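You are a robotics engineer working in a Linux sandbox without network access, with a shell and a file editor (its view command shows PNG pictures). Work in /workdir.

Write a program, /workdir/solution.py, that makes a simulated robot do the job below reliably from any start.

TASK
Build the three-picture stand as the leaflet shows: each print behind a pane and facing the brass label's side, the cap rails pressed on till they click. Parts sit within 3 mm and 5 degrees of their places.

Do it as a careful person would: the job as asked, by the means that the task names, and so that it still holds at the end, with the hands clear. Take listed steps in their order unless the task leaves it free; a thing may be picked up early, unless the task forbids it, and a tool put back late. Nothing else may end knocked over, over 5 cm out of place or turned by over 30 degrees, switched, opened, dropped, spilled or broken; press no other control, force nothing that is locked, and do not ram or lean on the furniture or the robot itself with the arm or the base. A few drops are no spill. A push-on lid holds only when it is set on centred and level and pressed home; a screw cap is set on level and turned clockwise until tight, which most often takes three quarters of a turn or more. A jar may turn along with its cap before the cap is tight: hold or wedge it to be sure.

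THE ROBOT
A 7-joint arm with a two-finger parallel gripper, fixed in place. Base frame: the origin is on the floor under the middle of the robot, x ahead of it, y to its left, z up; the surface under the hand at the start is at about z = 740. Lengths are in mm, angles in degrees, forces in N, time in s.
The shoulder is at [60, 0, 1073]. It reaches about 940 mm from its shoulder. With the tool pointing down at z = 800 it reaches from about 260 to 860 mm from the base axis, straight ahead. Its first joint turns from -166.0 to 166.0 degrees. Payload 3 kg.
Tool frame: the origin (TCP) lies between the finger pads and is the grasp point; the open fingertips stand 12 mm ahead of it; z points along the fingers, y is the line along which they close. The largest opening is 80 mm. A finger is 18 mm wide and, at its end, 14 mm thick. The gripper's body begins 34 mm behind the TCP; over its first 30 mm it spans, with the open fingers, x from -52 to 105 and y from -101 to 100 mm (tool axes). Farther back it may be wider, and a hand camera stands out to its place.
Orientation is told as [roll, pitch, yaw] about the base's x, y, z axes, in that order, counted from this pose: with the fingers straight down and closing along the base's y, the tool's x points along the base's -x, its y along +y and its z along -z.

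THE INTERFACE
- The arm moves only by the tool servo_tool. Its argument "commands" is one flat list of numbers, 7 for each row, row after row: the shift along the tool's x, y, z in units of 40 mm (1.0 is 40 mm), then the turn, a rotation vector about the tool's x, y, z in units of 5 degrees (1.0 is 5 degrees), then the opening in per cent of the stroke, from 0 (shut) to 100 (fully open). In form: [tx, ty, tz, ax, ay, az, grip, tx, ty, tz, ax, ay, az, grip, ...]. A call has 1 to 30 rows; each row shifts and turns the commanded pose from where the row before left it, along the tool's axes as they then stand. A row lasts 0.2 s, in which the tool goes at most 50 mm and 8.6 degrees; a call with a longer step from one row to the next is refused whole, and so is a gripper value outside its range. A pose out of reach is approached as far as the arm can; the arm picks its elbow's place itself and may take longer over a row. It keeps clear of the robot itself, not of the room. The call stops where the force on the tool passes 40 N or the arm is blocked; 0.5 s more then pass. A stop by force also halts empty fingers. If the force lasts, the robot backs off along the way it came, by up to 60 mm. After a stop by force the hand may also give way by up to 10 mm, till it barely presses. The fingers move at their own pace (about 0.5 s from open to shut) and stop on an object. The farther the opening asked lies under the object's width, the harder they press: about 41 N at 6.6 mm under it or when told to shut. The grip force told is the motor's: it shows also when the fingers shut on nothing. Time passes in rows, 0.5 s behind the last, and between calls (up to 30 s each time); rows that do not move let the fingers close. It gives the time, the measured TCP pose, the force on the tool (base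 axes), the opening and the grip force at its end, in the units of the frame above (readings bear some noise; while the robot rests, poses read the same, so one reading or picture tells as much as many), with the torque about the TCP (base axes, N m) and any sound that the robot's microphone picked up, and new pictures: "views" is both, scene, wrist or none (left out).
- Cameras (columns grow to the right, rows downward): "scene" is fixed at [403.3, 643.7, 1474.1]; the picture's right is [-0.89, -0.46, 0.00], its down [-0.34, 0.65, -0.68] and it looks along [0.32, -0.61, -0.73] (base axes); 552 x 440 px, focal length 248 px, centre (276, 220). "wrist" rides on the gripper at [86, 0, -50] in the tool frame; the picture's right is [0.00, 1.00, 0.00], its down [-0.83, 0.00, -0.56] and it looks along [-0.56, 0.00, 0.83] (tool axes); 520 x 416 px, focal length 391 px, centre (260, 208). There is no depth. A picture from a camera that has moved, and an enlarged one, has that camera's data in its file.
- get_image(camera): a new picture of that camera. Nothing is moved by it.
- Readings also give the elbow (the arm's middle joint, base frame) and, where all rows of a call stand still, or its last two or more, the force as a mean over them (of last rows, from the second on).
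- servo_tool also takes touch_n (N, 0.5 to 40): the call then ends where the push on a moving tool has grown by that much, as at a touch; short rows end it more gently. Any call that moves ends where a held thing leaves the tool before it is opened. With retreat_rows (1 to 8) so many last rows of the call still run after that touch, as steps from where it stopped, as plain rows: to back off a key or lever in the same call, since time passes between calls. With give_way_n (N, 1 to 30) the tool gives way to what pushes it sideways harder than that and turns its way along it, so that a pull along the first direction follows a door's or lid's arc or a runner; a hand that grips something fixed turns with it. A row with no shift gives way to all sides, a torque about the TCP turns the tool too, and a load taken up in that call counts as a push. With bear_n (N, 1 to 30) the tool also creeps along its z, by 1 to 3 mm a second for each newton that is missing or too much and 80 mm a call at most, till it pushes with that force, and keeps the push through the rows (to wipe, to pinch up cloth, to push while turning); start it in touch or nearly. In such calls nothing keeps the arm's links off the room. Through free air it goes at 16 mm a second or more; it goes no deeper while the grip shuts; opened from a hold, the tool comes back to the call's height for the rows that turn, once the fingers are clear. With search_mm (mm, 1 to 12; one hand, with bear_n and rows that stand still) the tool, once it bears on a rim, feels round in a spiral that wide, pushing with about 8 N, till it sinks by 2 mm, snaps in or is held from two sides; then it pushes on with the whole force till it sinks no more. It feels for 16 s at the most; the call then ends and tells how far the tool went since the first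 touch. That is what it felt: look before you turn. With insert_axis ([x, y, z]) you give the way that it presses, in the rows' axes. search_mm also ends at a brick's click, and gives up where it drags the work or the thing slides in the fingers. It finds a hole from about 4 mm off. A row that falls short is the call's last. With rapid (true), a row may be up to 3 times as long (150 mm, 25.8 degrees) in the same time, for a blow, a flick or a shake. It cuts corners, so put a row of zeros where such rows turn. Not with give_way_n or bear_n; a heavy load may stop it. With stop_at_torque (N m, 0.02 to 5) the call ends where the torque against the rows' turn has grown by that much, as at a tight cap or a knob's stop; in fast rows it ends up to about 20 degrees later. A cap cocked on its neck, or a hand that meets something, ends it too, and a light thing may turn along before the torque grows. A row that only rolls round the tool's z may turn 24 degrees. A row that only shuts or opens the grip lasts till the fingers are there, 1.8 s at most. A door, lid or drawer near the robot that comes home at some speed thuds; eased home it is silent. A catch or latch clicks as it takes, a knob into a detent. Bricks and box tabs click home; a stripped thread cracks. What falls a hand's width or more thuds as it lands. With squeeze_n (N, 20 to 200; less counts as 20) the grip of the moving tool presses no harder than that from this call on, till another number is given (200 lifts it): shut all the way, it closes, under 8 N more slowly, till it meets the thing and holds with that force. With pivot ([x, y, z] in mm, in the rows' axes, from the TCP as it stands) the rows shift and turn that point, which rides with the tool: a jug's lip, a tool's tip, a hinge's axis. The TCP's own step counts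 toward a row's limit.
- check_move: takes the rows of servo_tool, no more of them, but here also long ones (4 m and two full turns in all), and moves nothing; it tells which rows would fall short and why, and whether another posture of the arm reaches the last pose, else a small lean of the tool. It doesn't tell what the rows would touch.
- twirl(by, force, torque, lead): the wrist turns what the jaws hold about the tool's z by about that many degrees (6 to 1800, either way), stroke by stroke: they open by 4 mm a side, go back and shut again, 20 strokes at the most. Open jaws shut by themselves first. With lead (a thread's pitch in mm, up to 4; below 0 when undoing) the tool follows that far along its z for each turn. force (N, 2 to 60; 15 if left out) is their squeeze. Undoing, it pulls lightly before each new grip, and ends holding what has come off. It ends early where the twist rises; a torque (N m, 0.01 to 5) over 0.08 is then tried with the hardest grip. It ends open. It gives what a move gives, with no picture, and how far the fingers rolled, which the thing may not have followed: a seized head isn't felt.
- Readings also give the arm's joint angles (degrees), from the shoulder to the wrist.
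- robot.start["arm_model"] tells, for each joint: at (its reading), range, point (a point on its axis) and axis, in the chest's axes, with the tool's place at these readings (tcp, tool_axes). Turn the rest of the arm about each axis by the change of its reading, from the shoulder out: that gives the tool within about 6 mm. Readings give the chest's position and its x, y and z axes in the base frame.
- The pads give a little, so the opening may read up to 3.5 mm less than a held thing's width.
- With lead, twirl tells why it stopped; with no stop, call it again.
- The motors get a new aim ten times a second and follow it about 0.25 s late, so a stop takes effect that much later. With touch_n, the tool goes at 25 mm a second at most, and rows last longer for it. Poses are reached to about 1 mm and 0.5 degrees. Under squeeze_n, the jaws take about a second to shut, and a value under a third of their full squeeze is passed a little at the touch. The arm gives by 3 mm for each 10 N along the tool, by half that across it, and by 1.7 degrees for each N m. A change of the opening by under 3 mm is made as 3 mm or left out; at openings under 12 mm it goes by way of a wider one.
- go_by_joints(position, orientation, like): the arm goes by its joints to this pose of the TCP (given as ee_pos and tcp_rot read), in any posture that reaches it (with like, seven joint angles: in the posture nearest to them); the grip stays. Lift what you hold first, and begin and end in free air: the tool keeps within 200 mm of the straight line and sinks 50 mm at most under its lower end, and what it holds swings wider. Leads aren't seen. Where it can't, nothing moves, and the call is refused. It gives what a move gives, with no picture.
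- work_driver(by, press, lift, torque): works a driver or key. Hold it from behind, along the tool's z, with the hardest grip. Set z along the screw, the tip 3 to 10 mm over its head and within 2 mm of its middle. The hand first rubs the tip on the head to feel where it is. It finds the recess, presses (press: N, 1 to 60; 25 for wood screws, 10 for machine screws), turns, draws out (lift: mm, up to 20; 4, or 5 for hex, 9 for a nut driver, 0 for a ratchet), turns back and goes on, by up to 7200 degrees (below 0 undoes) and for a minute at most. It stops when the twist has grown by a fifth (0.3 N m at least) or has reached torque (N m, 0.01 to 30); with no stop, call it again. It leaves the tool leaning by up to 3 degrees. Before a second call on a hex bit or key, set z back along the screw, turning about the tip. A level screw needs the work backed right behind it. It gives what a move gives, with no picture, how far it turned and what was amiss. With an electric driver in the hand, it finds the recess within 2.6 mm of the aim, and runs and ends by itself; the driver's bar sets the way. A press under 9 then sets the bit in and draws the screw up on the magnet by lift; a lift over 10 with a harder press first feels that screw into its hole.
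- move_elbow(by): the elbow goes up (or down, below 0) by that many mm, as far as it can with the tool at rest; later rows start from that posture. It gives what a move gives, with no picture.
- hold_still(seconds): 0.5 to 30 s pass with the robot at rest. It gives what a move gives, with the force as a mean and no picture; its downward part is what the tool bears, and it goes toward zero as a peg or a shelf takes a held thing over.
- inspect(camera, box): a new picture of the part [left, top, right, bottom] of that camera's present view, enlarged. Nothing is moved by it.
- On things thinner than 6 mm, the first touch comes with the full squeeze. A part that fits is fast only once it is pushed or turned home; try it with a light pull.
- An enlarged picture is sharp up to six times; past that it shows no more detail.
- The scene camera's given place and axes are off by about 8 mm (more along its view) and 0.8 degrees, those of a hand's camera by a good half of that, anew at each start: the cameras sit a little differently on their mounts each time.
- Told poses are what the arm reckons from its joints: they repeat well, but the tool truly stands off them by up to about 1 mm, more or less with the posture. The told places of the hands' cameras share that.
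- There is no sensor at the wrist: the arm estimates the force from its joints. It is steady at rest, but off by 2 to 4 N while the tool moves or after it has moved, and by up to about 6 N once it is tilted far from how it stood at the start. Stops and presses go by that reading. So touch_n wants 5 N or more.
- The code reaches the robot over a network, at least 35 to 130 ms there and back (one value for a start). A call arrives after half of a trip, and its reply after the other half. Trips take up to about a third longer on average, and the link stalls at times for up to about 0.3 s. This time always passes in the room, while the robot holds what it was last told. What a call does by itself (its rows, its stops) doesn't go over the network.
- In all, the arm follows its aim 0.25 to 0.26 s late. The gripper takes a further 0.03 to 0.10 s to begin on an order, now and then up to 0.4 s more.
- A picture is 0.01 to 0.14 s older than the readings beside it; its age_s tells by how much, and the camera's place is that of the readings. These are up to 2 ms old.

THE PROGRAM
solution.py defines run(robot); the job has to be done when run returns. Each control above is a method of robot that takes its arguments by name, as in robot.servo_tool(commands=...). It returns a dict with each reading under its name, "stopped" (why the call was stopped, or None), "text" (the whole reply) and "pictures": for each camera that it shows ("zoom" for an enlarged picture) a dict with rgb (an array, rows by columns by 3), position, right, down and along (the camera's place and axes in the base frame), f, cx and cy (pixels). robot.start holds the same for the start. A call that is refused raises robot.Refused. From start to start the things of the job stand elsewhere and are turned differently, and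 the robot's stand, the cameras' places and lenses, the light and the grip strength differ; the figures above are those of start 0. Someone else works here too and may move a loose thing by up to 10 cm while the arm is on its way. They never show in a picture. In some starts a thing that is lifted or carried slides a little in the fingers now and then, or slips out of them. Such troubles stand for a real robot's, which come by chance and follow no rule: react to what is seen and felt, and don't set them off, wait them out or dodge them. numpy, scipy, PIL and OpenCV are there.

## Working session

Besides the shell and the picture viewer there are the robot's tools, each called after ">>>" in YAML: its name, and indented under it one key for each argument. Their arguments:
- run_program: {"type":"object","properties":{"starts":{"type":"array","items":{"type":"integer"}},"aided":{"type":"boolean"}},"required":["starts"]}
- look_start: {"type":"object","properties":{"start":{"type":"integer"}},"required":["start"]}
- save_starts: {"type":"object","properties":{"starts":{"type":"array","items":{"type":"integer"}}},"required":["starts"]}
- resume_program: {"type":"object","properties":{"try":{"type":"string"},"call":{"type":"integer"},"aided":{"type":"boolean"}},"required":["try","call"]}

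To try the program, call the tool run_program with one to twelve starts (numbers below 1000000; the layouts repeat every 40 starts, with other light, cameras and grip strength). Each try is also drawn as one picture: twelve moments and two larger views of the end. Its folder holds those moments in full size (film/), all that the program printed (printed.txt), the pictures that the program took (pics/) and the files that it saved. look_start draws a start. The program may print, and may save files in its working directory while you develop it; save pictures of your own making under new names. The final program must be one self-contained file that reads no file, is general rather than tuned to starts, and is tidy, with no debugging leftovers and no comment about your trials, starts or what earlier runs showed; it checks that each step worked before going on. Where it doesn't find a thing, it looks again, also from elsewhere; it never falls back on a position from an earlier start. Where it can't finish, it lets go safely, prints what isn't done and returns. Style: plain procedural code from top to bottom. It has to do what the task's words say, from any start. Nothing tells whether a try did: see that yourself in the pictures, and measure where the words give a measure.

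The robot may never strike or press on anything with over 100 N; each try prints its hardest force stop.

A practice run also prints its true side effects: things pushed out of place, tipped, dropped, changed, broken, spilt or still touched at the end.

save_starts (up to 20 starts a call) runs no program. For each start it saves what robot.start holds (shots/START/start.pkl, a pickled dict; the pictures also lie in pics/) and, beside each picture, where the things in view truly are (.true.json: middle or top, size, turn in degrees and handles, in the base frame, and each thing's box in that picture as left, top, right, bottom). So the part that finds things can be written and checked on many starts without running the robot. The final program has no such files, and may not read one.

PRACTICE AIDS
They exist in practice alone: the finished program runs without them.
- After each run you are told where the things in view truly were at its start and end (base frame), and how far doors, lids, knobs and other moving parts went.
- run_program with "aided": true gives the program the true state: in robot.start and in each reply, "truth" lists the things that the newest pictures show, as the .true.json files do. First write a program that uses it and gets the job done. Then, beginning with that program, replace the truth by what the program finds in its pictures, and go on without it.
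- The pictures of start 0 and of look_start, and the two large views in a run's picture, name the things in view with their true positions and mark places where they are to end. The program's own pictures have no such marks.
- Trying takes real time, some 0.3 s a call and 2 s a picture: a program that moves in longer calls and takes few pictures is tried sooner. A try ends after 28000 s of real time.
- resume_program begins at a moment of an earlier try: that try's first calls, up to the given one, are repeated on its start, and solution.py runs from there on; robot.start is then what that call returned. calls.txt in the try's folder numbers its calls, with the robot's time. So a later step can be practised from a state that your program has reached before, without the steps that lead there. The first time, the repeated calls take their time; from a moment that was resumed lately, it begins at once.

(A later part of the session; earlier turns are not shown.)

>>> run_program:
  starts: [200,202,204,206]
  aided: true

```text
start 200: the program ran to its end; ended at 921 s after 585 calls; force stops 0; side effects: none; picture: runs/109_start200/film.png
truly, at the start (base frame, mm): grooved gilt frame middle [737.0, -180.0, 808.0], turned -90.0 degrees; red flower print middle [628.0, 350.0, 799.0], turned -90.0 degrees; acrylic pane middle [738.0, 460.0, 799.0], turned -90.0 degrees; grooved gilt frame middle [627.0, -180.0, 808.0], turned -90.0 degrees; blue flower print middle [518.0, 350.0, 799.0], turned -90.0 degrees; acrylic pane middle [628.0, 460.0, 799.0], turned -90.0 degrees; grooved gilt frame middle [517.0, -180.0, 808.0], turned -90.0 degrees; yellow flower print middle [738.0, 350.0, 799.0], turned -90.0 degrees; acrylic pane middle [518.0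, 460.0, 799.0], turned -90.0 degrees; brass pillar middle [707.0, -290.0, 810.0], turned -90.0 degrees; brass pillar middle [607.0, -290.0, 810.0], turned -90.0 degrees; cap rail middle [528.0, 216.0, 756.0], turned 107.0 degrees; cap rail middle [539.0, 64.0, 756.0], turned 57.0 degrees; cap rail middle [532.0, -58.0, 756.0], turned -38.0 degrees
truly, at the end (base frame, mm): grooved gilt frame middle [682.0, 187.0, 824.0], turned -90.0 degrees; red flower print middle [684.0, 187.0, 832.0], turned -90.0 degrees; acrylic pane middle [680.0, -17.0, 832.0], turned -90.0 degrees; grooved gilt frame middle [682.0, 85.0, 824.0], turned -90.0 degrees; blue flower print middle [637.0, 287.0, 769.0], turned -89.0 degrees; acrylic pane middle [680.0, 85.0, 832.0], turned -90.0 degrees; grooved gilt frame middle [682.0, -17.0, 824.0], turned -90.0 degrees; yellow flower print middle [685.0, -17.0, 832.0], turned -90.0 degrees; acrylic pane middle [680.0, 187.0, 832.0], turned -90.0 degrees; brass pillar middle [707.0, -290.0, 810.0], turned -90.0 degrees; brass pillar middle [607.0, -290.0, 810.0], turned -90.0 degrees; cap rail middle [572.0, 295.0, 756.0], turned 106.0 degrees; cap rail middle [539.0, 64.0, 756.0], turned 57.0 degrees; cap rail middle [532.0, -58.0, 756.0], turned -38.0 degrees
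OK drop6 at[-174  -63   22][0.  0.9 0.4] g(58,0,1,p) take1/72.8 laid at[-320 -166   21][-1. -0. -0.] g(80,30,1,G) take1/73.4 up1 faced1 | nudges 0
OK drop5 at[-298    8   11][ 1.  -0.1 -0.2] g(40,0,-1,p) take0/80.0 at[-298    8    2][ 1.  -0.1 -0. ] g(38,0,-1,p) take1/72.8 laid at[-320 -165   22][-1. -0.  0.] g(80,30,1,G) take1/73.1 up1 round1 faced1 | t537 sheet take False nudges 0
FAIL drop6 at[-201  -44   20][-0.  1. -0.] NOGRIP at[-202  -45   20][-0.  1.  0.] NOGRIP | t757 sheet ['out of reach, approached as far as the arm can: t764 sheet ['out of reach, approached as far as the arm can: t809 sheet ['out of reach, approached as far as the arm can: t815 sheet ['out of reach, approached as far as the arm can: nudges 0
Stopped: the fallen print was not found. Not done: prints and panes, cap rails, pillars.
J [ -85  -15  -68   50  -94  -11 -209] [108  99 116 157  34 115 115]

start 202: the program ran to its end; ended at 1523 s after 957 calls; force stops 1, the hardest at 40 N; side effects: none; picture: runs/109_start202/film.png
truly, at the start (base frame, mm): grooved gilt frame middle [613.0, 288.0, 808.0], turned -45.0 degrees; red flower print middle [161.0, 586.0, 799.0], turned -45.0 degrees; acrylic pane middle [161.0, 741.0, 799.0], turned -45.0 degrees; grooved gilt frame middle [535.0, 210.0, 808.0], turned -45.0 degrees; blue flower print middle [84.0, 508.0, 799.0], turned -45.0 degrees; acrylic pane middle [84.0, 664.0, 799.0], turned -45.0 degrees; grooved gilt frame middle [457.0, 132.0, 808.0], turned -45.0 degrees; yellow flower print middle [239.0, 664.0, 799.0], turned -45.0 degrees; acrylic pane middle [6.0, 586.0, 799.0], turned -45.0 degrees; brass pillar middle [670.0, 189.0, 810.0], turned -45.0 degrees; brass pillar middle [599.0, 118.0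, 810.0], turned -45.0 degrees; cap rail middle [176.0, 428.0, 756.0], turned -161.0 degrees; cap rail middle [284.0, 334.0, 756.0], turned -48.0 degrees; cap rail middle [386.0, 225.0, 756.0], turned 102.0 degrees; walnut plinth middle [387.0, 436.0, 764.0], turned -45.0 degrees; mantel job board middle [348.0, 397.0, 754.0], turned -45.0 degrees
truly, at the end (base frame, mm): grooved gilt frame middle [315.0, 508.0, 824.0], turned -45.0 degrees; red flower print middle [215.0, 616.0, 761.0], turned 135.0 degrees; acrylic pane middle [458.0, 362.0, 832.0], turned -45.0 degrees; grooved gilt frame middle [387.0, 436.0, 824.0], turned -45.0 degrees; blue flower print middle [389.0, 438.0, 832.0], turned -45.0 degrees; acrylic pane middle [386.0, 434.0, 832.0], turned -45.0 degrees; grooved gilt frame middle [459.0, 364.0, 824.0], turned -45.0 degrees; yellow flower print middle [461.0, 365.0, 832.0], turned -45.0 degrees; acrylic pane middle [314.0, 506.0, 832.0], turned -45.0 degrees; cap rail middle [177.0, 427.0, 756.0], turned -161.0 degrees; cap rail middle [285.0, 333.0, 756.0], turned -48.0 degrees; cap rail middle [387.0, 224.0, 756.0], turned 102.0 degrees; mantel job board middle [348.0, 397.0, 754.0], turned -45.0 degrees; walnut plinth middle [387.0, 436.0, 764.0], turned -45.0 degrees; leaflet middle [576.0, 582.0, 873.0], turned -42.0 degrees
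OK drop4 at[-254 -106   21][ 0. -1. -0.] g(80,30,1,G) take1/73.4 up1 round1 faced1 | nudges 2
IN HOLDER drop6 | t464 sheet ['out of reach, approached as far as the arm can: nudges 0
FAIL round1 faced1 drop5 at[-213  -86   17][0.  1.  0.3] g(54,0,1,p) take1/72.8 laid at[-320 -165   22][-1.  0.  0.] g(80,30,1,G) take1/73.4 up1 | t637 sheet ['out of reach, approached as far as the arm can: t645 sheet ['out of reach, approached as far as the arm can: t652 sheet ['out of reach, approached as far as the arm can: t659 sheet ['out of reach, approached as far as the arm can: nudges 21
OK at[-289 -138   17][-0.4  0.9 -0.2] g(76,-10,1,G) take0/80.1 at[-329 -114    1][-0.6  0.8 -0. ] g(80,0,1,p) take1/73.1 laid at[-317 -164   22][-1. -0.  0.] g(80,30,1,G) take1/73.4 up1 faced1 | t836 sheet take False t874 sheet ['stopped in row 9: the force on the tool passed  nudges 0
IN HOLDER drop5 | t982 sheet ['out of reach, approached as far as the arm can: nudges 0
OK round1 faced1 drop4 at[-257  -99   14][-0.   1.   0.2] g(80,30,1,G) take1/73.4 up1 faced1 | nudges 2
FAIL drop4 at[-249    6   12][-0.  -1.  -0.2] g(90,10,1,p) take0/80.1 at[-249    5   13][-0.  -1.  -0.2] g(88,10,1,p) take0/80.1 at[-249    6   12][-0.  -1.  -0.2] g(88,10,1,p) take0/80.1 at[-249    6   13][-0.  -1.  -0.2] g(88,10,1,p) take0/80.1 at[-249    6   12][-0.  -1.  -0.2] g(90,10,1,p) take0/80.1 at[-249    6   13][-0.  -1.  -0.2] g(88,10,1,p) take0/80.1 at[-249    6   13][-0.  -1.  -0.2] g(90,10,1,p) take0/80.1 at[-249    6   13][-0.  -1.  -0.2] g(88,10,1,p) take0/80.1 | t1212 sheet take False t1255 sheet take False t1298 sheet take False t1342 sheet take False nudges 0
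Stopped: the fallen print could not be picked up. Not done: prints and panes, cap rails, pillars.
J [ -72  -50  -77   71 -127  -10 -110] [164  76 156 168  55  90 120]

start 204: the program ran to its end; ended at 1080 s after 688 calls; force stops 0; side effects: none; picture: runs/109_start204/film.png
truly, at the start (base frame, mm): grooved gilt frame middle [719.0, 252.0, 808.0], turned -45.0 degrees; red flower print middle [268.0, 550.0, 799.0], turned -45.0 degrees; acrylic pane middle [268.0, 706.0, 799.0], turned -45.0 degrees; grooved gilt frame middle [641.0, 175.0, 808.0], turned -45.0 degrees; blue flower print middle [190.0, 473.0, 799.0], turned -45.0 degrees; acrylic pane middle [190.0, 628.0, 799.0], turned -45.0 degrees; grooved gilt frame middle [564.0, 97.0, 808.0], turned -45.0 degrees; yellow flower print middle [345.0, 628.0, 799.0], turned -45.0 degrees; acrylic pane middle [112.0, 550.0, 799.0], turned -45.0 degrees; brass pillar middle [776.0, 153.0, 810.0], turned -45.0 degrees; brass pillar middle [705.0, 83.0, 810.0], turned -45.0 degrees; cap rail middle [302.0, 387.0, 756.0], turned -41.0 degrees; cap rail middle [397.0, 272.0, 756.0], turned -117.0 degrees; cap rail middle [479.0, 210.0, 756.0], turned -43.0 degrees
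truly, at the end (base frame, mm): grooved gilt frame middle [421.0, 473.0, 824.0], turned -45.0 degrees; red flower print middle [160.0, 448.0, 759.0], turned -45.0 degrees; acrylic pane middle [564.0, 328.0, 832.0], turned -45.0 degrees; grooved gilt frame middle [493.0, 401.0, 824.0], turned -45.0 degrees; blue flower print middle [495.0, 403.0, 832.0], turned -45.0 degrees; acrylic pane middle [491.0, 399.0, 832.0], turned -45.0 degrees; grooved gilt frame middle [565.0, 329.0, 824.0], turned -45.0 degrees; yellow flower print middle [567.0, 331.0, 832.0], turned -45.0 degrees; acrylic pane middle [420.0, 471.0, 832.0], turned -45.0 degrees; brass pillar middle [776.0, 154.0, 810.0], turned -45.0 degrees; cap rail middle [302.0, 387.0, 756.0], turned -41.0 degrees; cap rail middle [397.0, 272.0, 756.0], turned -118.0 degrees; cap rail middle [479.0, 210.0, 756.0], turned -43.0 degrees; mantel job board middle [454.0, 362.0, 754.0], turned -45.0 degrees; walnut plinth middle [493.0, 401.0, 764.0], turned -45.0 degrees
OK drop5 at[-289    7    2][-1.   0.1  0. ] g(80,0,1,p) take1/73.0 laid at[-319 -166   22][-1. -0.  0.] g(80,30,1,G) take1/73.3 up1 faced1 | nudges 0
IN HOLDER drop6 | t464 sheet ['out of reach, approached as far as the arm can: nudges 0
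FAIL round1 faced1 drop5 at[-207  -85   17][-0.  -1.  -0.3] g(76,0,1,G) take1/73.0 up1 | t605 sheet ['the forearm leant on something, up to 30 N'] nudges 31
FAIL at[-269 -202   11][-0.  -0.9 -0.4] g(76,10,1,G) take0/80.0 at[-269 -202   10][-0.  -0.9 -0.4] g(76,10,1,G) take0/80.0 at[-269 -202   11][-0.  -0.9 -0.4] g(78,0,1,G) take0/80.0 at[-269 -202   10][ 0.  -0.9 -0.4] g(76,10,1,G) take0/80.0 at[-269 -202   10][ 0.  -0.9 -0.4] g(78,0,1,G) take0/80.0 at[-269 -202   11][ 0.  -0.9 -0.4] g(76,10,1,G) take0/80.0 at[-269 -202   11][-0.  -0.9 -0.4] g(76,10,1,G) take0/80.0 at[-269 -202   11][-0.  -0.9 -0.4] g(76,10,1,G) take0/80.0 | t763 sheet take False t807 sheet take False t851 sheet take False t895 sheet take False nudges 0
Stopped: the fallen print could not be picked up. Not done: prints and panes, cap rails, pillars.
J [ -93  -50  -41   77 -124  -28 -148] [116  58 162 165 141  66 119]

start 206: the program ran to its end; ended at 973 s after 621 calls; force stops 2, the hardest at 41 N; side effects: none; picture: runs/109_start206/film.png
truly, at the start (base frame, mm): grooved gilt frame middle [380.0, 637.0, 808.0], turned 0.0 degrees; red flower print middle [-150.0, 528.0, 799.0], turned 0.0 degrees; acrylic pane middle [-260.0, 638.0, 799.0], turned 0.0 degrees; grooved gilt frame middle [380.0, 527.0, 808.0], turned 0.0 degrees; blue flower print middle [-150.0, 418.0, 799.0], turned 0.0 degrees; acrylic pane middle [-260.0, 528.0, 799.0], turned 0.0 degrees; grooved gilt frame middle [380.0, 417.0, 808.0], turned 0.0 degrees; yellow flower print middle [-150.0, 638.0, 799.0], turned 0.0 degrees; acrylic pane middle [-260.0, 418.0, 799.0], turned 0.0 degrees; brass pillar middle [490.0, 607.0, 810.0], turned 0.0 degrees; brass pillar middle [490.0, 507.0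, 810.0], turned 0.0 degrees; cap rail middle [-10.0, 437.0, 756.0], turned 4.0 degrees; cap rail middle [104.0, 450.0, 756.0], turned -178.0 degrees; cap rail middle [240.0, 437.0, 756.0], turned 2.0 degrees
truly, at the end (base frame, mm): grooved gilt frame middle [14.0, 512.0, 781.0], turned 3.0 degrees; red flower print middle [15.0, 491.0, 772.0], turned 3.0 degrees; acrylic pane middle [215.0, 576.0, 832.0], turned 3.0 degrees; grooved gilt frame middle [113.0, 573.0, 824.0], turned 3.0 degrees; blue flower print middle [-150.0, 360.0, 755.0], turned 0.0 degrees; acrylic pane middle [113.0, 571.0, 832.0], turned 3.0 degrees; grooved gilt frame middle [215.0, 578.0, 824.0], turned 3.0 degrees; yellow flower print middle [214.0, 581.0, 832.0], turned 3.0 degrees; acrylic pane middle [15.0, 500.0, 772.0], turned 3.0 degrees; brass pillar middle [490.0, 607.0, 810.0], turned 0.0 degrees; brass pillar middle [490.0, 507.0, 810.0], turned 0.0 degrees; cap rail middle [-10.0, 436.0, 756.0], turned 3.0 degrees; cap rail middle [104.0, 450.0, 756.0], turned -178.0 degrees; cap rail middle [240.0, 437.0, 756.0], turned 2.0 degrees; mantel job board middle [115.0, 527.0, 754.0], turned 0.0 degrees; walnut plinth middle [113.0, 573.0, 764.0], turned 3.0 degrees
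OK drop6 at[-170  -62   21][0.  0.9 0.4] g(58,0,1,p) take1/73.0 laid at[-320 -164   21][ 1. -0. -0.] g(80,20,-1,G) take0/80.2 at[-324 -211    1][-1. -0.  0.] g(62,0,1,p) take1/73.0 laid at[-320 -165   22][-1. -0.  0.] g(80,30,1,G) take1/73.3 up1 faced1 | t390 sheet ['out of reach, approached as far as the arm can: t392 sheet ['out of reach, approached as far as the arm can: t417 sheet ['stopped in row 4: the force on the tool passed  t427 sheet take False nudges 3
FAIL drop4 at[-265 -222    6][-0.  -1.  -0.3] g(72,10,1,G) take0/80.2 at[-265 -222    6][-0.  -1.  -0.3] g(72,10,1,G) take0/80.2 at[-265 -221    7][-0.  -1.  -0.3] g(72,10,1,G) take0/80.2 at[-265 -222    8][-0.  -0.9 -0.3] g(72,10,1,G) take0/80.2 at[-264 -222    9][-0.  -0.9 -0.3] g(74,10,1,G) take0/79.8 at[-265 -222    7][-0.  -1.  -0.3] g(72,10,1,G) take0/79.8 at[-265 -222    6][-0.  -1.  -0.3] g(72,10,1,G) take0/79.8 at[-265 -222    6][-0.  -1.  -0.3] g(74,10,1,G) take0/79.8 | t623 sheet ['out of reach, approached as far as the arm can: t624 sheet ['out of reach, approached as far as the arm can: t625 sheet ['out of reach, approached as far as the arm can: t626 sheet ['out of reach, approached as far as the arm can: nudges 0
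Stopped: the fallen print could not be picked up. Not done: prints and panes, cap rails, pillars.
J [ -30  -34  -54   83 -160    0 -210] [164  80 148 174  69  93 118]
```

```bash
cd /workdir && cp good_v6.py solution.py
```

```text
(no output)
```

```bash
cd /workdir && ls && cmp solution.py good_v6.py && wc -l solution.py && ls src src_v6 && cat build.sh
```

```text
__pycache__
build.sh
dev
final.py
good_v2.py
good_v3.py
good_v4.py
good_v5.py
good_v6.py
lay.py
lay2.py
pics
runs
shots
solution.py
src
src_v1
src_v4
src_v5
src_v6
start0
981 solution.py
src:
a_base.py
b_find.py
c_job.py

src_v6:
a_base.py
b_find.py
c_job.py
#!/bin/sh
cd /workdir
cat src/a_base.py src/b_find.py src/c_job.py > final.py
if [ "$1" = final ]; then cp final.py solution.py; else cat final.py dev/hooks.py "$@" > solution.py; fi
python3 -m py_compile solution.py && wc -l final.py
```

```bash
cd /workdir && sed -n 1,520p good_v6.py
```

```text
"""Build the three-picture stand: frames, prints, panes, cap rails, pillars.

Places are given in the board's frame, whose origin is on the felt under the middle of the
plinth: u runs along the plinth, v away from the label's side, z up. Poses are 4 x 4 matrices.
"""
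from itertools import product
from types import SimpleNamespace

import cv2
import numpy as np
from scipy import ndimage
from scipy.optimize import least_squares
from scipy.spatial.transform import Rotation

inv = np.linalg.inv
state = SimpleNamespace()

# The job board and its parts, in mm.
FELT_Z = 749
SLOTS = (-102, 0, 102)
PRINT_COLOURS = ('red', 'blue', 'yellow')       # slot by slot, as the leaflet shows them
HOLES = (-170, 170)
ROWS = (-165, -55, 55)                          # v of the holders, nearest first
PILLAR_ROWS = (-75, 25)
HOLDER_TOP, HOLDER_SIDE, PLINTH_TOP, SOCKET_FLOOR, SOCKET_DEPTH = 20, 9.5, 30, 16, 14
GROOVE_V, GROOVE_FLOOR = 2.2, 33
POST_TOP, TENON_TOP, SHEET_TOP, CAP_TOP, PILLAR_TOP = 126, 134, 133, 141, 139
LABEL_EDGES = np.array([[[-43, -35.3, 31], [43, -35.3, 31]], [[-43, -18.7, 31], [43, -18.7, 31]],
                        [[-45.3, -34, 31], [-45.3, -20, 31]], [[45.3, -34, 31], [45.3, -20, 31]]])
# The parts: the u of their holders, the height at which they are held, the width that the shut fingers
# read, the opening round them, the tool's height for carrying them, the steps (u, v) in which their place
# is felt for, and their shape as boxes (middle, size) from the middle of the underside.
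FRAME = SimpleNamespace(name='frame', u=265, held_at=90, width=12.7, opening=38, carry=255, nudge=(1.3, 0.8),
                        shape=[((-39.5, 0, 55), (13, 18, 110)), ((39.5, 0, 55), (13, 18, 110))])
PRINT = SimpleNamespace(name='print', u=-265, held_at=70, width=1.5, opening=26, carry=240, nudge=(1.3, 0.7),
                        shape=[((0, 0, 50), (74, 2, 100))])
PANE = SimpleNamespace(name='pane', u=-375, held_at=70, width=1.5, opening=26, carry=240, nudge=(1.3, 0.7),
                       shape=[((0, 0, 50), (74, 2, 100)), ((0, 0, 50), (70.4, 2, 100))])
CAP = SimpleNamespace(name='cap rail', held_at=14, width=17.3, opening=32, carry=185, nudge=(1.1, 1.6),
                      shape=[((0, 0, 7.5), (92, 18, 15))])
PILLAR = SimpleNamespace(name='pillar', u=375, held_at=90.5, width=11.3, opening=28, carry=260, nudge=(1.5, 1.3),
                         shape=[((0, 0, 58), (12, 1, 82))])
# A pane that has fallen is held by its side edges. Its sides and its top show as mint lines, given from its middle.
FALLEN_PANE = SimpleNamespace(width=73.5, opening=80, carry=230, nudge=(2.0, 1.0))
PANE_RIM = np.vstack([np.linspace((x, 0, -42), (x, 0, 48), 10) for x in (-36.2, 36.2)] +
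                     [np.linspace((-33, 0, 49.2), (33, 0, 49.2), 10)])
# What stands fixed on the felt: u, v, half the length and half the width of the plinth and the holders.
FIXTURES = [(0, 0, 186, 44)] + [(u, v, 30, w) for u, w in ((FRAME.u, 18), (PRINT.u, 13), (PANE.u, 13)) for v in ROWS]

# The robot.
FINGERTIP = 12
TRAVEL_Z = 170
LONGEST_STRETCH = 708
TRIES = 4


class Unfinished(Exception):
    """A step can't be done."""


class Missing(Unfinished):
    """A part can't be had from its holder."""


# ---------------------------------------------------------------- poses

def pose(x=0.0, y=0.0, z=0.0, rx=0.0, ry=0.0, rz=0.0):
    T = np.eye(4)
    T[:3, :3] = Rotation.from_euler('xyz', [rx, ry, rz], degrees=True).as_matrix()
    T[:3, 3] = x, y, z
    return T


def at(T, points):
    return np.asarray(points, float) @ T[:3, :3].T + T[:3, 3]


def yaw_of(T):
    return np.degrees(np.arctan2(T[1, 0], T[0, 0]))


def turn_between(A, B):
    return Rotation.from_matrix(A[:3, :3].T @ B[:3, :3]).as_rotvec(degrees=True)


def hand(u, v, z, turn=0.0, lean=0.0):
    """Tool pointing down. Unturned, it closes along v with its camera toward +u; lean tips it to look ahead."""
    return pose(u, v, z, 0, lean, turn) @ pose(rx=180)


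def viewing(u, v, z, distance, turn=0.0, lean=0.0):
    """Tool pose that puts a point in the middle of the wrist picture."""
    return hand(u, v, z, turn, lean) @ pose(0.56 * distance - 86, 0, 50 - 0.83 * distance)


def tool():
    return inv(state.board) @ pose(*state.reply['ee_pos'], *state.reply['tcp_rot']) @ pose(ry=180)


def aimed():
    return inv(state.board) @ state.aim


def stretch(T):
    """Distance from the shoulder to the wrist that a tool pose needs."""
    shoulder = at(inv(state.board @ T), [60, 0, 1073])
    return np.hypot(shoulder[2] + 207, np.hypot(shoulder[0], shoulder[1]) - 88)


# ---------------------------------------------------------------- moving

def send(rows, **options):
    for i in range(0, len(rows), 30):
        commands = [float(x) for row in rows[i:i + 30] for x in (*row, state.grip)]
        state.reply = state.robot.servo_tool(commands=commands, views='none', **options)
        state.clicked |= any(sound in state.reply['text'] for sound in ('snap', 'click'))
        if state.reply['stopped']:
            return False
    return True


def rest():
    send([np.zeros(6)] * 2)


def go(*goals, step=40.0, **options):
    """Move through the poses in straight lines; tell whether the last one was reached."""
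    way = [aimed(), *goals]
    rows = []
    for A, B in zip(way, way[1:]):
        shift, turn = at(inv(A), B[:3, 3]), turn_between(A, B)
        n = int(max(1, np.ceil(np.linalg.norm(shift) / step), np.ceil(np.linalg.norm(turn) / 8)))
        rows += [np.r_[Rotation.from_rotvec(-turn * i / n, degrees=True).apply(shift) / 40, turn / 5] / n
                 for i in range(n)]
    arrived = send(rows, **options)
    aim = way[-1]
    touched = not arrived and 'as much as was asked' in state.reply['stopped']
    if touched and abs(turn_between(tool(), aim)).max() < 3:
        line = way[-1][:3, 3] - way[-2][:3, 3]
        aim = pose(*line * ((tool() - aim)[:3, 3] @ line) / (line @ line)) @ aim
    elif not arrived:
        aim = tool()
    state.aim = state.board @ aim
    return arrived


def settle(goal):
    """Take out what is left of the servo's error."""
    for _ in range(4):
        miss = (tool() - goal)[:3, 3]
        if abs(turn_between(tool(), goal)).max() > 0.45:
            state.aim = state.board @ tool()
        elif abs(miss[:2]).max() > 0.55 or abs(miss[2]) > 1.2:
            state.aim = state.board @ pose(*0.7 * miss) @ goal
        else:
            break
        if not go(goal):
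            break


def feel_down(goal, force=7):
    """Go down to a pose or to a touch; give the height that is left above it."""
    go(goal, step=4, touch_n=force)
    return tool()[2, 3] - goal[2, 3]


def travel(goal, height=TRAVEL_Z):
    """Rise to a height that clears everything, cross over and come down to the pose."""
    here = aimed()
    if np.hypot(*(goal - here)[:2, 3]) < 10 and abs(turn_between(here, goal)).max() < 10:
        return go(goal)
    way = [pose(z=max(0, height - T[2, 3])) @ T for T in (here, goal)]
    if stretch(way[0]) > LONGEST_STRETCH - 10 and here[2, 3] < height - 40:
        inward = inv(state.board)[:2, 3] - here[:2, 3]
        way[:1] = pose(z=40) @ here, pose(*25 * inward / np.linalg.norm(inward)) @ way[0]
    return go(*way, goal)


def raise_elbow():
    """The elbow drifts sideways over many moves, which takes the joints toward their ends."""
    state.reply = state.robot.move_elbow(by=300)


def grip(opening):
    state.grip = opening / 0.8
    rest()
    return state.reply['gripper_width']


def holding():
    return state.grip == 0 and state.reply['gripper_width'] > 0.6


# ---------------------------------------------------------------- pictures

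def look(around=None):
    """A wrist picture with the camera's pose; enlarged to the points `around` if they are given."""
    rest()
    camera = tool() @ state.mount
    if around is None:
        return dict(state.robot.get_image(camera='wrist')['pictures']['wrist'], pose=camera)
    whole = dict(state.robot.start['pictures']['wrist'], pose=camera)
    full = np.array(whole['rgb'].shape[1::-1])
    seen = pixels(whole, around).reshape(-1, 2)
    low, high = seen.min(0) - 25, seen.max(0) + 25
    size = full * np.clip(((high - low) / full).max(), 1 / 6, 1)
    low = np.clip((low + high - size) / 2, 0, full - size)
    box = [int(round(x)) for x in (*low, *(low + size))]
    return dict(state.robot.inspect(camera='wrist', box=box)['pictures']['zoom'], pose=camera)


def pixels(pic, points):
    p = at(inv(pic['pose']), points)
    return p[..., :2] / np.maximum(p[..., 2:], 1e-3) * pic['f'] + [pic['cx'] - 0.5, pic['cy'] - 0.5]


def rays(pic, spots):
    q = (np.asarray(spots, float) - [pic['cx'] - 0.5, pic['cy'] - 0.5]) / pic['f']
    return np.concatenate([q, np.ones_like(q[..., :1])], -1) @ pic['pose'][:3, :3].T


def logs(pic):
    return np.log(np.asarray(pic['rgb'], np.float32) + 8)


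def sample(image, spots):
    spots = np.asarray(spots, np.float32)
    return cv2.remap(image, spots[..., 0], spots[..., 1], cv2.INTER_LINEAR,
                     borderMode=cv2.BORDER_CONSTANT, borderValue=[np.nan] * 4)


def plan(pic, image, T, xs, ys):
    """The image as it lies on the x-y plane of the pose T."""
    x, y = np.meshgrid(xs, ys)
    return sample(image, pixels(pic, at(T, np.stack([x, y, 0 * x], -1))))


def peak(scores):
    return np.unravel_index(np.argmax(scores), scores.shape)


def edges_seen(pic, T, boxes, outline=False):
    """The edges of the boxes at pose T that the camera sees, or only those on their outline."""
    eye = at(inv(T), pic['pose'][:3, 3])
    edges = []
    for middle, size in boxes:
        half = np.diag(size) / 2
        for i, j, k in ((0, 1, 2), (1, 2, 0), (2, 0, 1)):
            for a, b in ((-1, -1), (-1, 1), (1, -1), (1, 1)):
                faces = int(a * (eye - middle)[i] > half[i, i]) + int(b * (eye - middle)[j] > half[j, j])
                if size[k] > 12 and (faces == 1 or faces == 2 and not outline):
                    edges.append([middle + a * half[i] + b * half[j] + c * half[k] for c in (-0.9, 0.9)])
    return np.array(edges)


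def match_edges(pic, T, edges, reach, above=-1.0):
    """Shift and turn a part by up to reach = (x, y, yaw) till its edges lie on edges of the picture.

    Gives its pose and how well the edges show, from 0 to 1. Points under the height `above` are hidden.
    """
    along = np.linspace(0, 1, 14)[:, None, None]
    points = (edges[:, 0] + along * (edges[:, 1] - edges[:, 0])).reshape(-1, 3)
    run = np.tile(np.diff(pixels(pic, at(T, edges)), axis=1)[:, 0], (len(along), 1))
    shown = at(T, points)[:, 2] > above
    points, run = points[shown], run[shown] / np.linalg.norm(run[shown], axis=1, keepdims=True)
    per_mm = pic['f'] / np.linalg.norm(T[:3, 3] - pic['pose'][:3, 3])
    image, reach = logs(pic), np.array(reach, float)
    for step in (1.5, 0.5, 0.15):
        blur = max(1.0, 0.6 * step * per_mm)
        gx, gy = (ndimage.gaussian_filter(image, (blur, blur, 0), order=o) * 2.5 * blur
                  for o in ((0, 1, 0), (1, 0, 0)))
        xs, ys, yaws = (step * np.arange(-n, n + 1) for n in np.round(reach / step))
        shifts = np.array([(x, y, 0) for x in xs for y in ys])
        best = []
        for yaw in yaws:
            spots = pixels(pic, at(T, at(pose(rz=yaw), points) + shifts[:, None]))
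            x, y = sample(gx, spots), sample(gy, spots)
            across = np.linalg.norm(x * run[:, 1:] - y * run[:, :1], axis=2)
            contrast = np.nan_to_num(across - np.linalg.norm(x * run[:, :1] + y * run[:, 1:], axis=2))
            scores = (contrast / (abs(contrast) + 0.3)).mean(1)
            best.append((scores.max(), yaw, *shifts[scores.argmax()]))
        score, yaw, x, y, _ = max(best)
        T, reach = T @ pose(x, y, rz=yaw), np.minimum(reach, 1.2 * step)
    return T, score


# ---------------------------------------------------------------- the board and the plinth

def find_board():
    """Rough pose of the board in the base frame, from its blue felt in the scene picture."""
    pic = state.robot.get_image(camera='scene')['pictures']['scene']
    pic['pose'] = pose(*pic['position'])
    pic['pose'][:3, :3] = Rotation.from_matrix(np.array([pic['right'], pic['down'], pic['along']]).T).as_matrix()
    colour = logs(pic)
    blue = np.clip(colour[..., 2] - colour[..., 0], -0.4, 0.15)
    grid = np.arange(-1300, 1300, 5.0)

    def best_at(yaw):
        view = np.nan_to_num(plan(pic, blue, pose(z=FELT_Z, rz=yaw), grid, grid), nan=-0.15)
        long, short = cv2.blur(view, (165, 5)), cv2.blur(view, (5, 59))
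        sides = [np.roll(long, 28 * k, 0) - np.roll(long, 34 * k, 0) for k in (-1, 1)]
        sides += [np.roll(short, 81 * k, 1) - np.roll(short, 87 * k, 1) for k in (-1, 1)]
        scores = (np.mean(sides, 0) + np.min(sides, 0)) / 2 + 0.3 * np.minimum(cv2.blur(view, (165, 59)), 0)
        i, j = peak(scores)
        return scores[i, j], yaw, grid[j], grid[i]

    rough = max(best_at(yaw) for yaw in range(0, 180, 3))[1]
    _, yaw, x, y = max(best_at(yaw) for yaw in rough + np.arange(-2, 2.1, 0.5))
    return pose(rz=yaw) @ pose(x, y, FELT_Z, rz=0 if y > 0 else 180) @ pose(y=55)


def brassy(pic):
    colour = logs(pic)
    return colour[..., 1] - 0.7 * colour[..., 2]


def find_label(pic, reach):
    """The plinth's pose by its brass label, and how much the label stands out."""
    image = brassy(pic)
    us, vs = np.arange(-52.0 - reach, 53 + reach), np.arange(-15.0 - reach, 16 + reach)
    best = []
    for yaw in range(-4, 5):
        view = plan(pic, image, pose(0, -27, 31, rz=yaw), us, vs)
        view = np.nan_to_num(view, nan=np.median(image))
        label, both = (cv2.boxFilter(view, -1, size, normalize=False) for size in ((89, 15), (101, 27)))
        scores = (label / (89 * 15) - (both - label) / (101 * 27 - 89 * 15))[15:-15, 52:-52]
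        i, j = peak(scores)
        best.append((scores[i, j], yaw, us[52 + j], vs[15 + i]))
    score, yaw, u, v = max(best)
    return pose(0, -27, rz=yaw) @ pose(u, v + 27), score


def trace_edge(image, a, b, bright, reach):
    """Two pixels on the straight edge near the line a-b whose bright side faces the pixel `bright`."""
    normal = np.array([a[1] - b[1], b[0] - a[0]]) / np.linalg.norm(b - a)
    normal *= np.sign((bright - a) @ normal)
    along = np.linspace(0, 1, int(np.clip(np.linalg.norm(b - a), 6, 60)))
    across = np.arange(-reach - 3, reach + 3.01, 0.25)
    strip = sample(image, a + along[:, None, None] * (b - a) + across[:, None] * normal)
    inside = np.isfinite(strip).all(1)
    if inside.sum() < 5:
        return None
    along = along[inside]
    rise = 4 * ndimage.gaussian_filter1d(strip[inside], 3.0, axis=1, order=1, mode='nearest')
    w = np.linspace(-0.5, 0.5, len(along))
    rows, columns = np.arange(len(along))[:, None], np.arange(12, len(across) - 12)
    tilts = np.arange(-reach, reach + 0.01, 0.5)

    def slanted(middles, tilt):
        return np.clip(np.rint(middles + 4 * tilt * w[:, None]).astype(int), 0, len(across) - 1)

    scores = np.array([rise[rows, slanted(columns, tilt)].mean(0) for tilt in tilts])
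    i, j = peak(scores)
    if scores[i, j] < 0.05:
        return None
    near = slanted(columns[j] + np.arange(-6, 7), tilts[i])
    crest = np.maximum(rise[rows, near] - 0.5 * rise[rows, near].max(1, keepdims=True), 0) + 1e-9
    offsets = (crest * across[near]).sum(1) / crest.sum(1)
    weights = strength = np.minimum(crest.max(1), np.median(crest.max(1)))
    for _ in range(4):
        line = np.polyfit(w, offsets, 1, w=weights)
        weights = strength / (1 + ((offsets - np.polyval(line, w)) / 0.4) ** 2)
    ends = np.array([[-0.35], [0.35]])
    return a + np.interp(ends, w, along) * (b - a) + np.polyval(line, ends) * normal


def find_hole(pic, T):
    """The pixel in the middle of the pillar hole near the pose T."""
    grid = np.arange(-12, 12.01, 0.25)
    view = plan(pic, logs(pic).mean(2), T, grid, grid)
    if not np.isfinite(view).all():
        return None
    radius = np.hypot(*np.meshgrid(grid[20:-20], grid[20:-20]))
    rim, bore = (radius > 5) & (radius < 6.5), (radius > 2.5) & (radius < 4)
    scores = cv2.filter2D(view, -1, np.float32(rim / rim.sum() - bore / bore.sum()))[28:-28, 28:-28]
    if scores.max() < 0.4:
        return None
    i, j = ndimage.center_of_mass(np.maximum(scores - 0.9 * scores.max(), 0))
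    return pixels(pic, at(T, [j / 4 - 5, i / 4 - 5, 0]))


def plinth_marks(pic, T, reach):
    """The label's edges and the pillar holes, each with the pixels where the picture shows it."""
    image, middle = brassy(pic), pixels(pic, at(T, [0, -27, 31]))
    edges = [(edge, trace_edge(image, *pixels(pic, at(T, edge)), middle, reach)) for edge in LABEL_EDGES]
    holes = [([u, 0, PLINTH_TOP], find_hole(pic, T @ pose(u, 0, PLINTH_TOP))) for u in HOLES]
    return [[(mark, seen) for mark, seen in marks if seen is not None] for marks in (edges, holes)]


def mark_misses(pic, T, marks):
    """By how many mm the marks of a plinth at the pose T miss their pixels."""
    eye, misses = pic['pose'][:3, 3], [np.zeros(0)]
    for edge, seen in marks[0]:
        a, b = at(T, edge) - eye
        normal = np.cross(a, b) / np.linalg.norm(np.cross(a, b))
        misses.append(rays(pic, seen) @ normal * ((a + b) / 2 @ pic['pose'][:3, 2]))
    for hole, seen in marks[1]:
        ray, offset = rays(pic, seen), at(T, hole) - eye
        misses.append((ray * offset[2] / ray[2] - offset)[:2])
    return np.concatenate(misses)


def measure_plinth():
    """Find the plinth; views from several sides give both its pose and the wrist camera's true mount."""
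    for u, distance in ((0, 380), (0, 300), (-80, 400), (80, 400)):
        travel(viewing(u, 0, 31, distance, -90))
        T, score = find_label(look(), 60)
        if score < 0.15:
            state.board = find_board()
            continue
        state.board = state.board @ T
        pics = []
        for view in ((0, 0, 31, 380, -90), (0, -15, 31, 230, -150), (0, -15, 31, 230, -90, -15),
                     (0, -15, 31, 230, 35), (90, -10, 31, 230), (0, -15, 31, 300), (-90, -10, 31, 230),
                     (0, -15, 31, 230, 0, -25)):
            travel(viewing(*view))
            pics.append(look())
        marks = [plinth_marks(pic, find_label(pic, 25)[0], 4) for pic in pics]

        def fitted(x):
            return [dict(pic, pose=pic['pose'] @ pose(*x[:6])) for pic in pics], pose(*x[6:9], rz=x[9])

        def misses(x):
            moved, plinth = fitted(x)
            return np.concatenate([x[:3] / 30, x[3:6] / 3] + [mark_misses(p, plinth, m) for p, m in zip(moved, marks)])

        fit = least_squares(misses, np.zeros(10), loss='soft_l1', f_scale=0.3)
        moved, plinth = fitted(fit.x)
        marks = [plinth_marks(pic, plinth, 2.5) for pic in moved]
        fit = least_squares(misses, fit.x, loss='soft_l1', f_scale=0.3)
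        if len(fit.fun) > 50 and np.percentile(abs(fit.fun), 80) < 0.6:
            state.mount = state.mount @ pose(*fit.x[:6])
            state.board = state.board @ fitted(fit.x)[1]
            return
    raise Unfinished('the plinth was not found')


# ---------------------------------------------------------------- finding the parts

def area(T, x, y):
    """Points all over the rectangle that reaches x and y to either side of the pose T."""
    return at(T, [(a, b, 0) for a in np.linspace(-x, x, 13) for b in np.linspace(-y, y, 21)])


def overlap(points, T, x, y):
    return (abs(at(inv(T), points)[:, :2]) < (x, y)).all(1).any()


def blocked(points, caps):
    """Whether any of the points lies on the plinth, a holder or one of the cap rails."""
    return (any(overlap(points, pose(u, v), x, y) for u, v, x, y in FIXTURES) or
            any(overlap(points, T, 46, 9) for T in caps))


def off_felt(pic):
    """From 0 where the picture shows the board's felt to 1 where it shows something else."""
    colour = ndimage.gaussian_filter(logs(pic), (0.7, 0.7, 0))
    tones = np.dstack([colour[..., 2] - colour[..., 0], colour[..., 1]])
    board = plan(pic, tones, np.eye(4), np.arange(-420, 420, 3.0), np.arange(-210, 100, 3.0)).reshape(-1, 2)
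    board = board[np.isfinite(board[:, 0])]
    blue, light = np.median(board[board[:, 0] >= np.median(board[:, 0])], 0)
    return np.clip(np.maximum((blue - tones[..., 0] - 0.3) / 0.2, (tones[..., 1] - light - 0.9) / 0.3), 0, 1)


def spot_caps(pic):
    """Rough poses of the cap rails that lie on the felt in the picture, the plainest first."""
    image, grid = np.float32(off_felt(pic)), np.arange(-440, 440, 2.0)
    x, y = np.meshgrid(grid, grid)
    found = []
    for yaw in range(0, 180, 5):
        T = pose(z=10, rz=yaw)
        view = plan(pic, image, T, grid, grid)
        solid, bare = np.nan_to_num(view, nan=0), 1 - np.nan_to_num(view, nan=1)
        thirds = [np.roll(cv2.blur(solid, (15, 7)), 14 * k, 1) for k in (-1, 0, 1)]
        sides = [np.roll(cv2.blur(bare, (43, 3)), 11 * k, 0) for k in (-1, 1)]
        ends = [np.roll(cv2.blur(bare, (3, 7)), 29 * k, 1) for k in (-1, 1)]
        scores = np.min(thirds, 0) * (np.sum(sides, 0) + 0.5 * np.sum(ends, 0)) / 3
        u, v, _ = np.moveaxis(at(T, np.stack([x, y, 0 * x], -1)), -1, 0)
        scores *= (abs(u) < 400) & (v > -215) & (v < 105)
        tops = (scores > 0.55) & (scores == ndimage.maximum_filter(scores, 15))
        found += [(score, yaw, *place) for score, *place in zip(scores[tops], u[tops], v[tops])]
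    caps = []
    for _, yaw, u, v in sorted(found, reverse=True):
        if not blocked([[u, v, 0]], []) and all(np.hypot(u - T[0, 3], v - T[1, 3]) > 30 for T in caps):
            caps.append(pose(u, v, rz=(yaw + 135) % 180 - 135))
    return caps


def match_cap(pic, T, reach):
    return match_edges(pic, T, edges_seen(pic, T, CAP.shape, outline=True), (reach, 6, 6))


def find_caps(near):
    """Poses of the cap rails in the first view that shows any, those nearest to u = near first."""
    raise_elbow()
    views = [(u, -145, 15, 330) for u in sorted((-130, 0, 130), key=lambda u: abs(u - near))]
    for view in views + [(u, -100, 15, 380, -90) for u in (0, -220, 220)]:
        travel(viewing(*view))
        pic = look()
        caps = [T for T, score in (match_cap(pic, T, 8) for T in spot_caps(pic)) if score > 0.47]
        if caps:
            return sorted(caps, key=lambda T: abs(T[0, 3] - near))
    raise Unfinished('no cap rail was found')


def find_in_holder(part, v):
    """The u of the part that stands in a holder, and the picture that shows it."""
    raise_elbow()
    u = part.u
    for view in ((250, -90, 10), (290, -70, 15), (290, -110, 20)):
        travel(viewing(u, v, 60, *view))
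        pic = look([[u + x, v, z] for x in (-70, 70) for z in (HOLDER_TOP, 115)])
        edges = edges_seen(pic, pose(u, v), part.shape)
        T, score = match_edges(pic, pose(u, v), edges, (6 if part is PILLAR else 30, 4.5, 1.5), HOLDER_TOP + 2)
        if score > 0.3:
            return T[0, 3], pic
    raise Missing(f'no {part.name} was found in its holder')


def flower_colour(pic, u, v):
```

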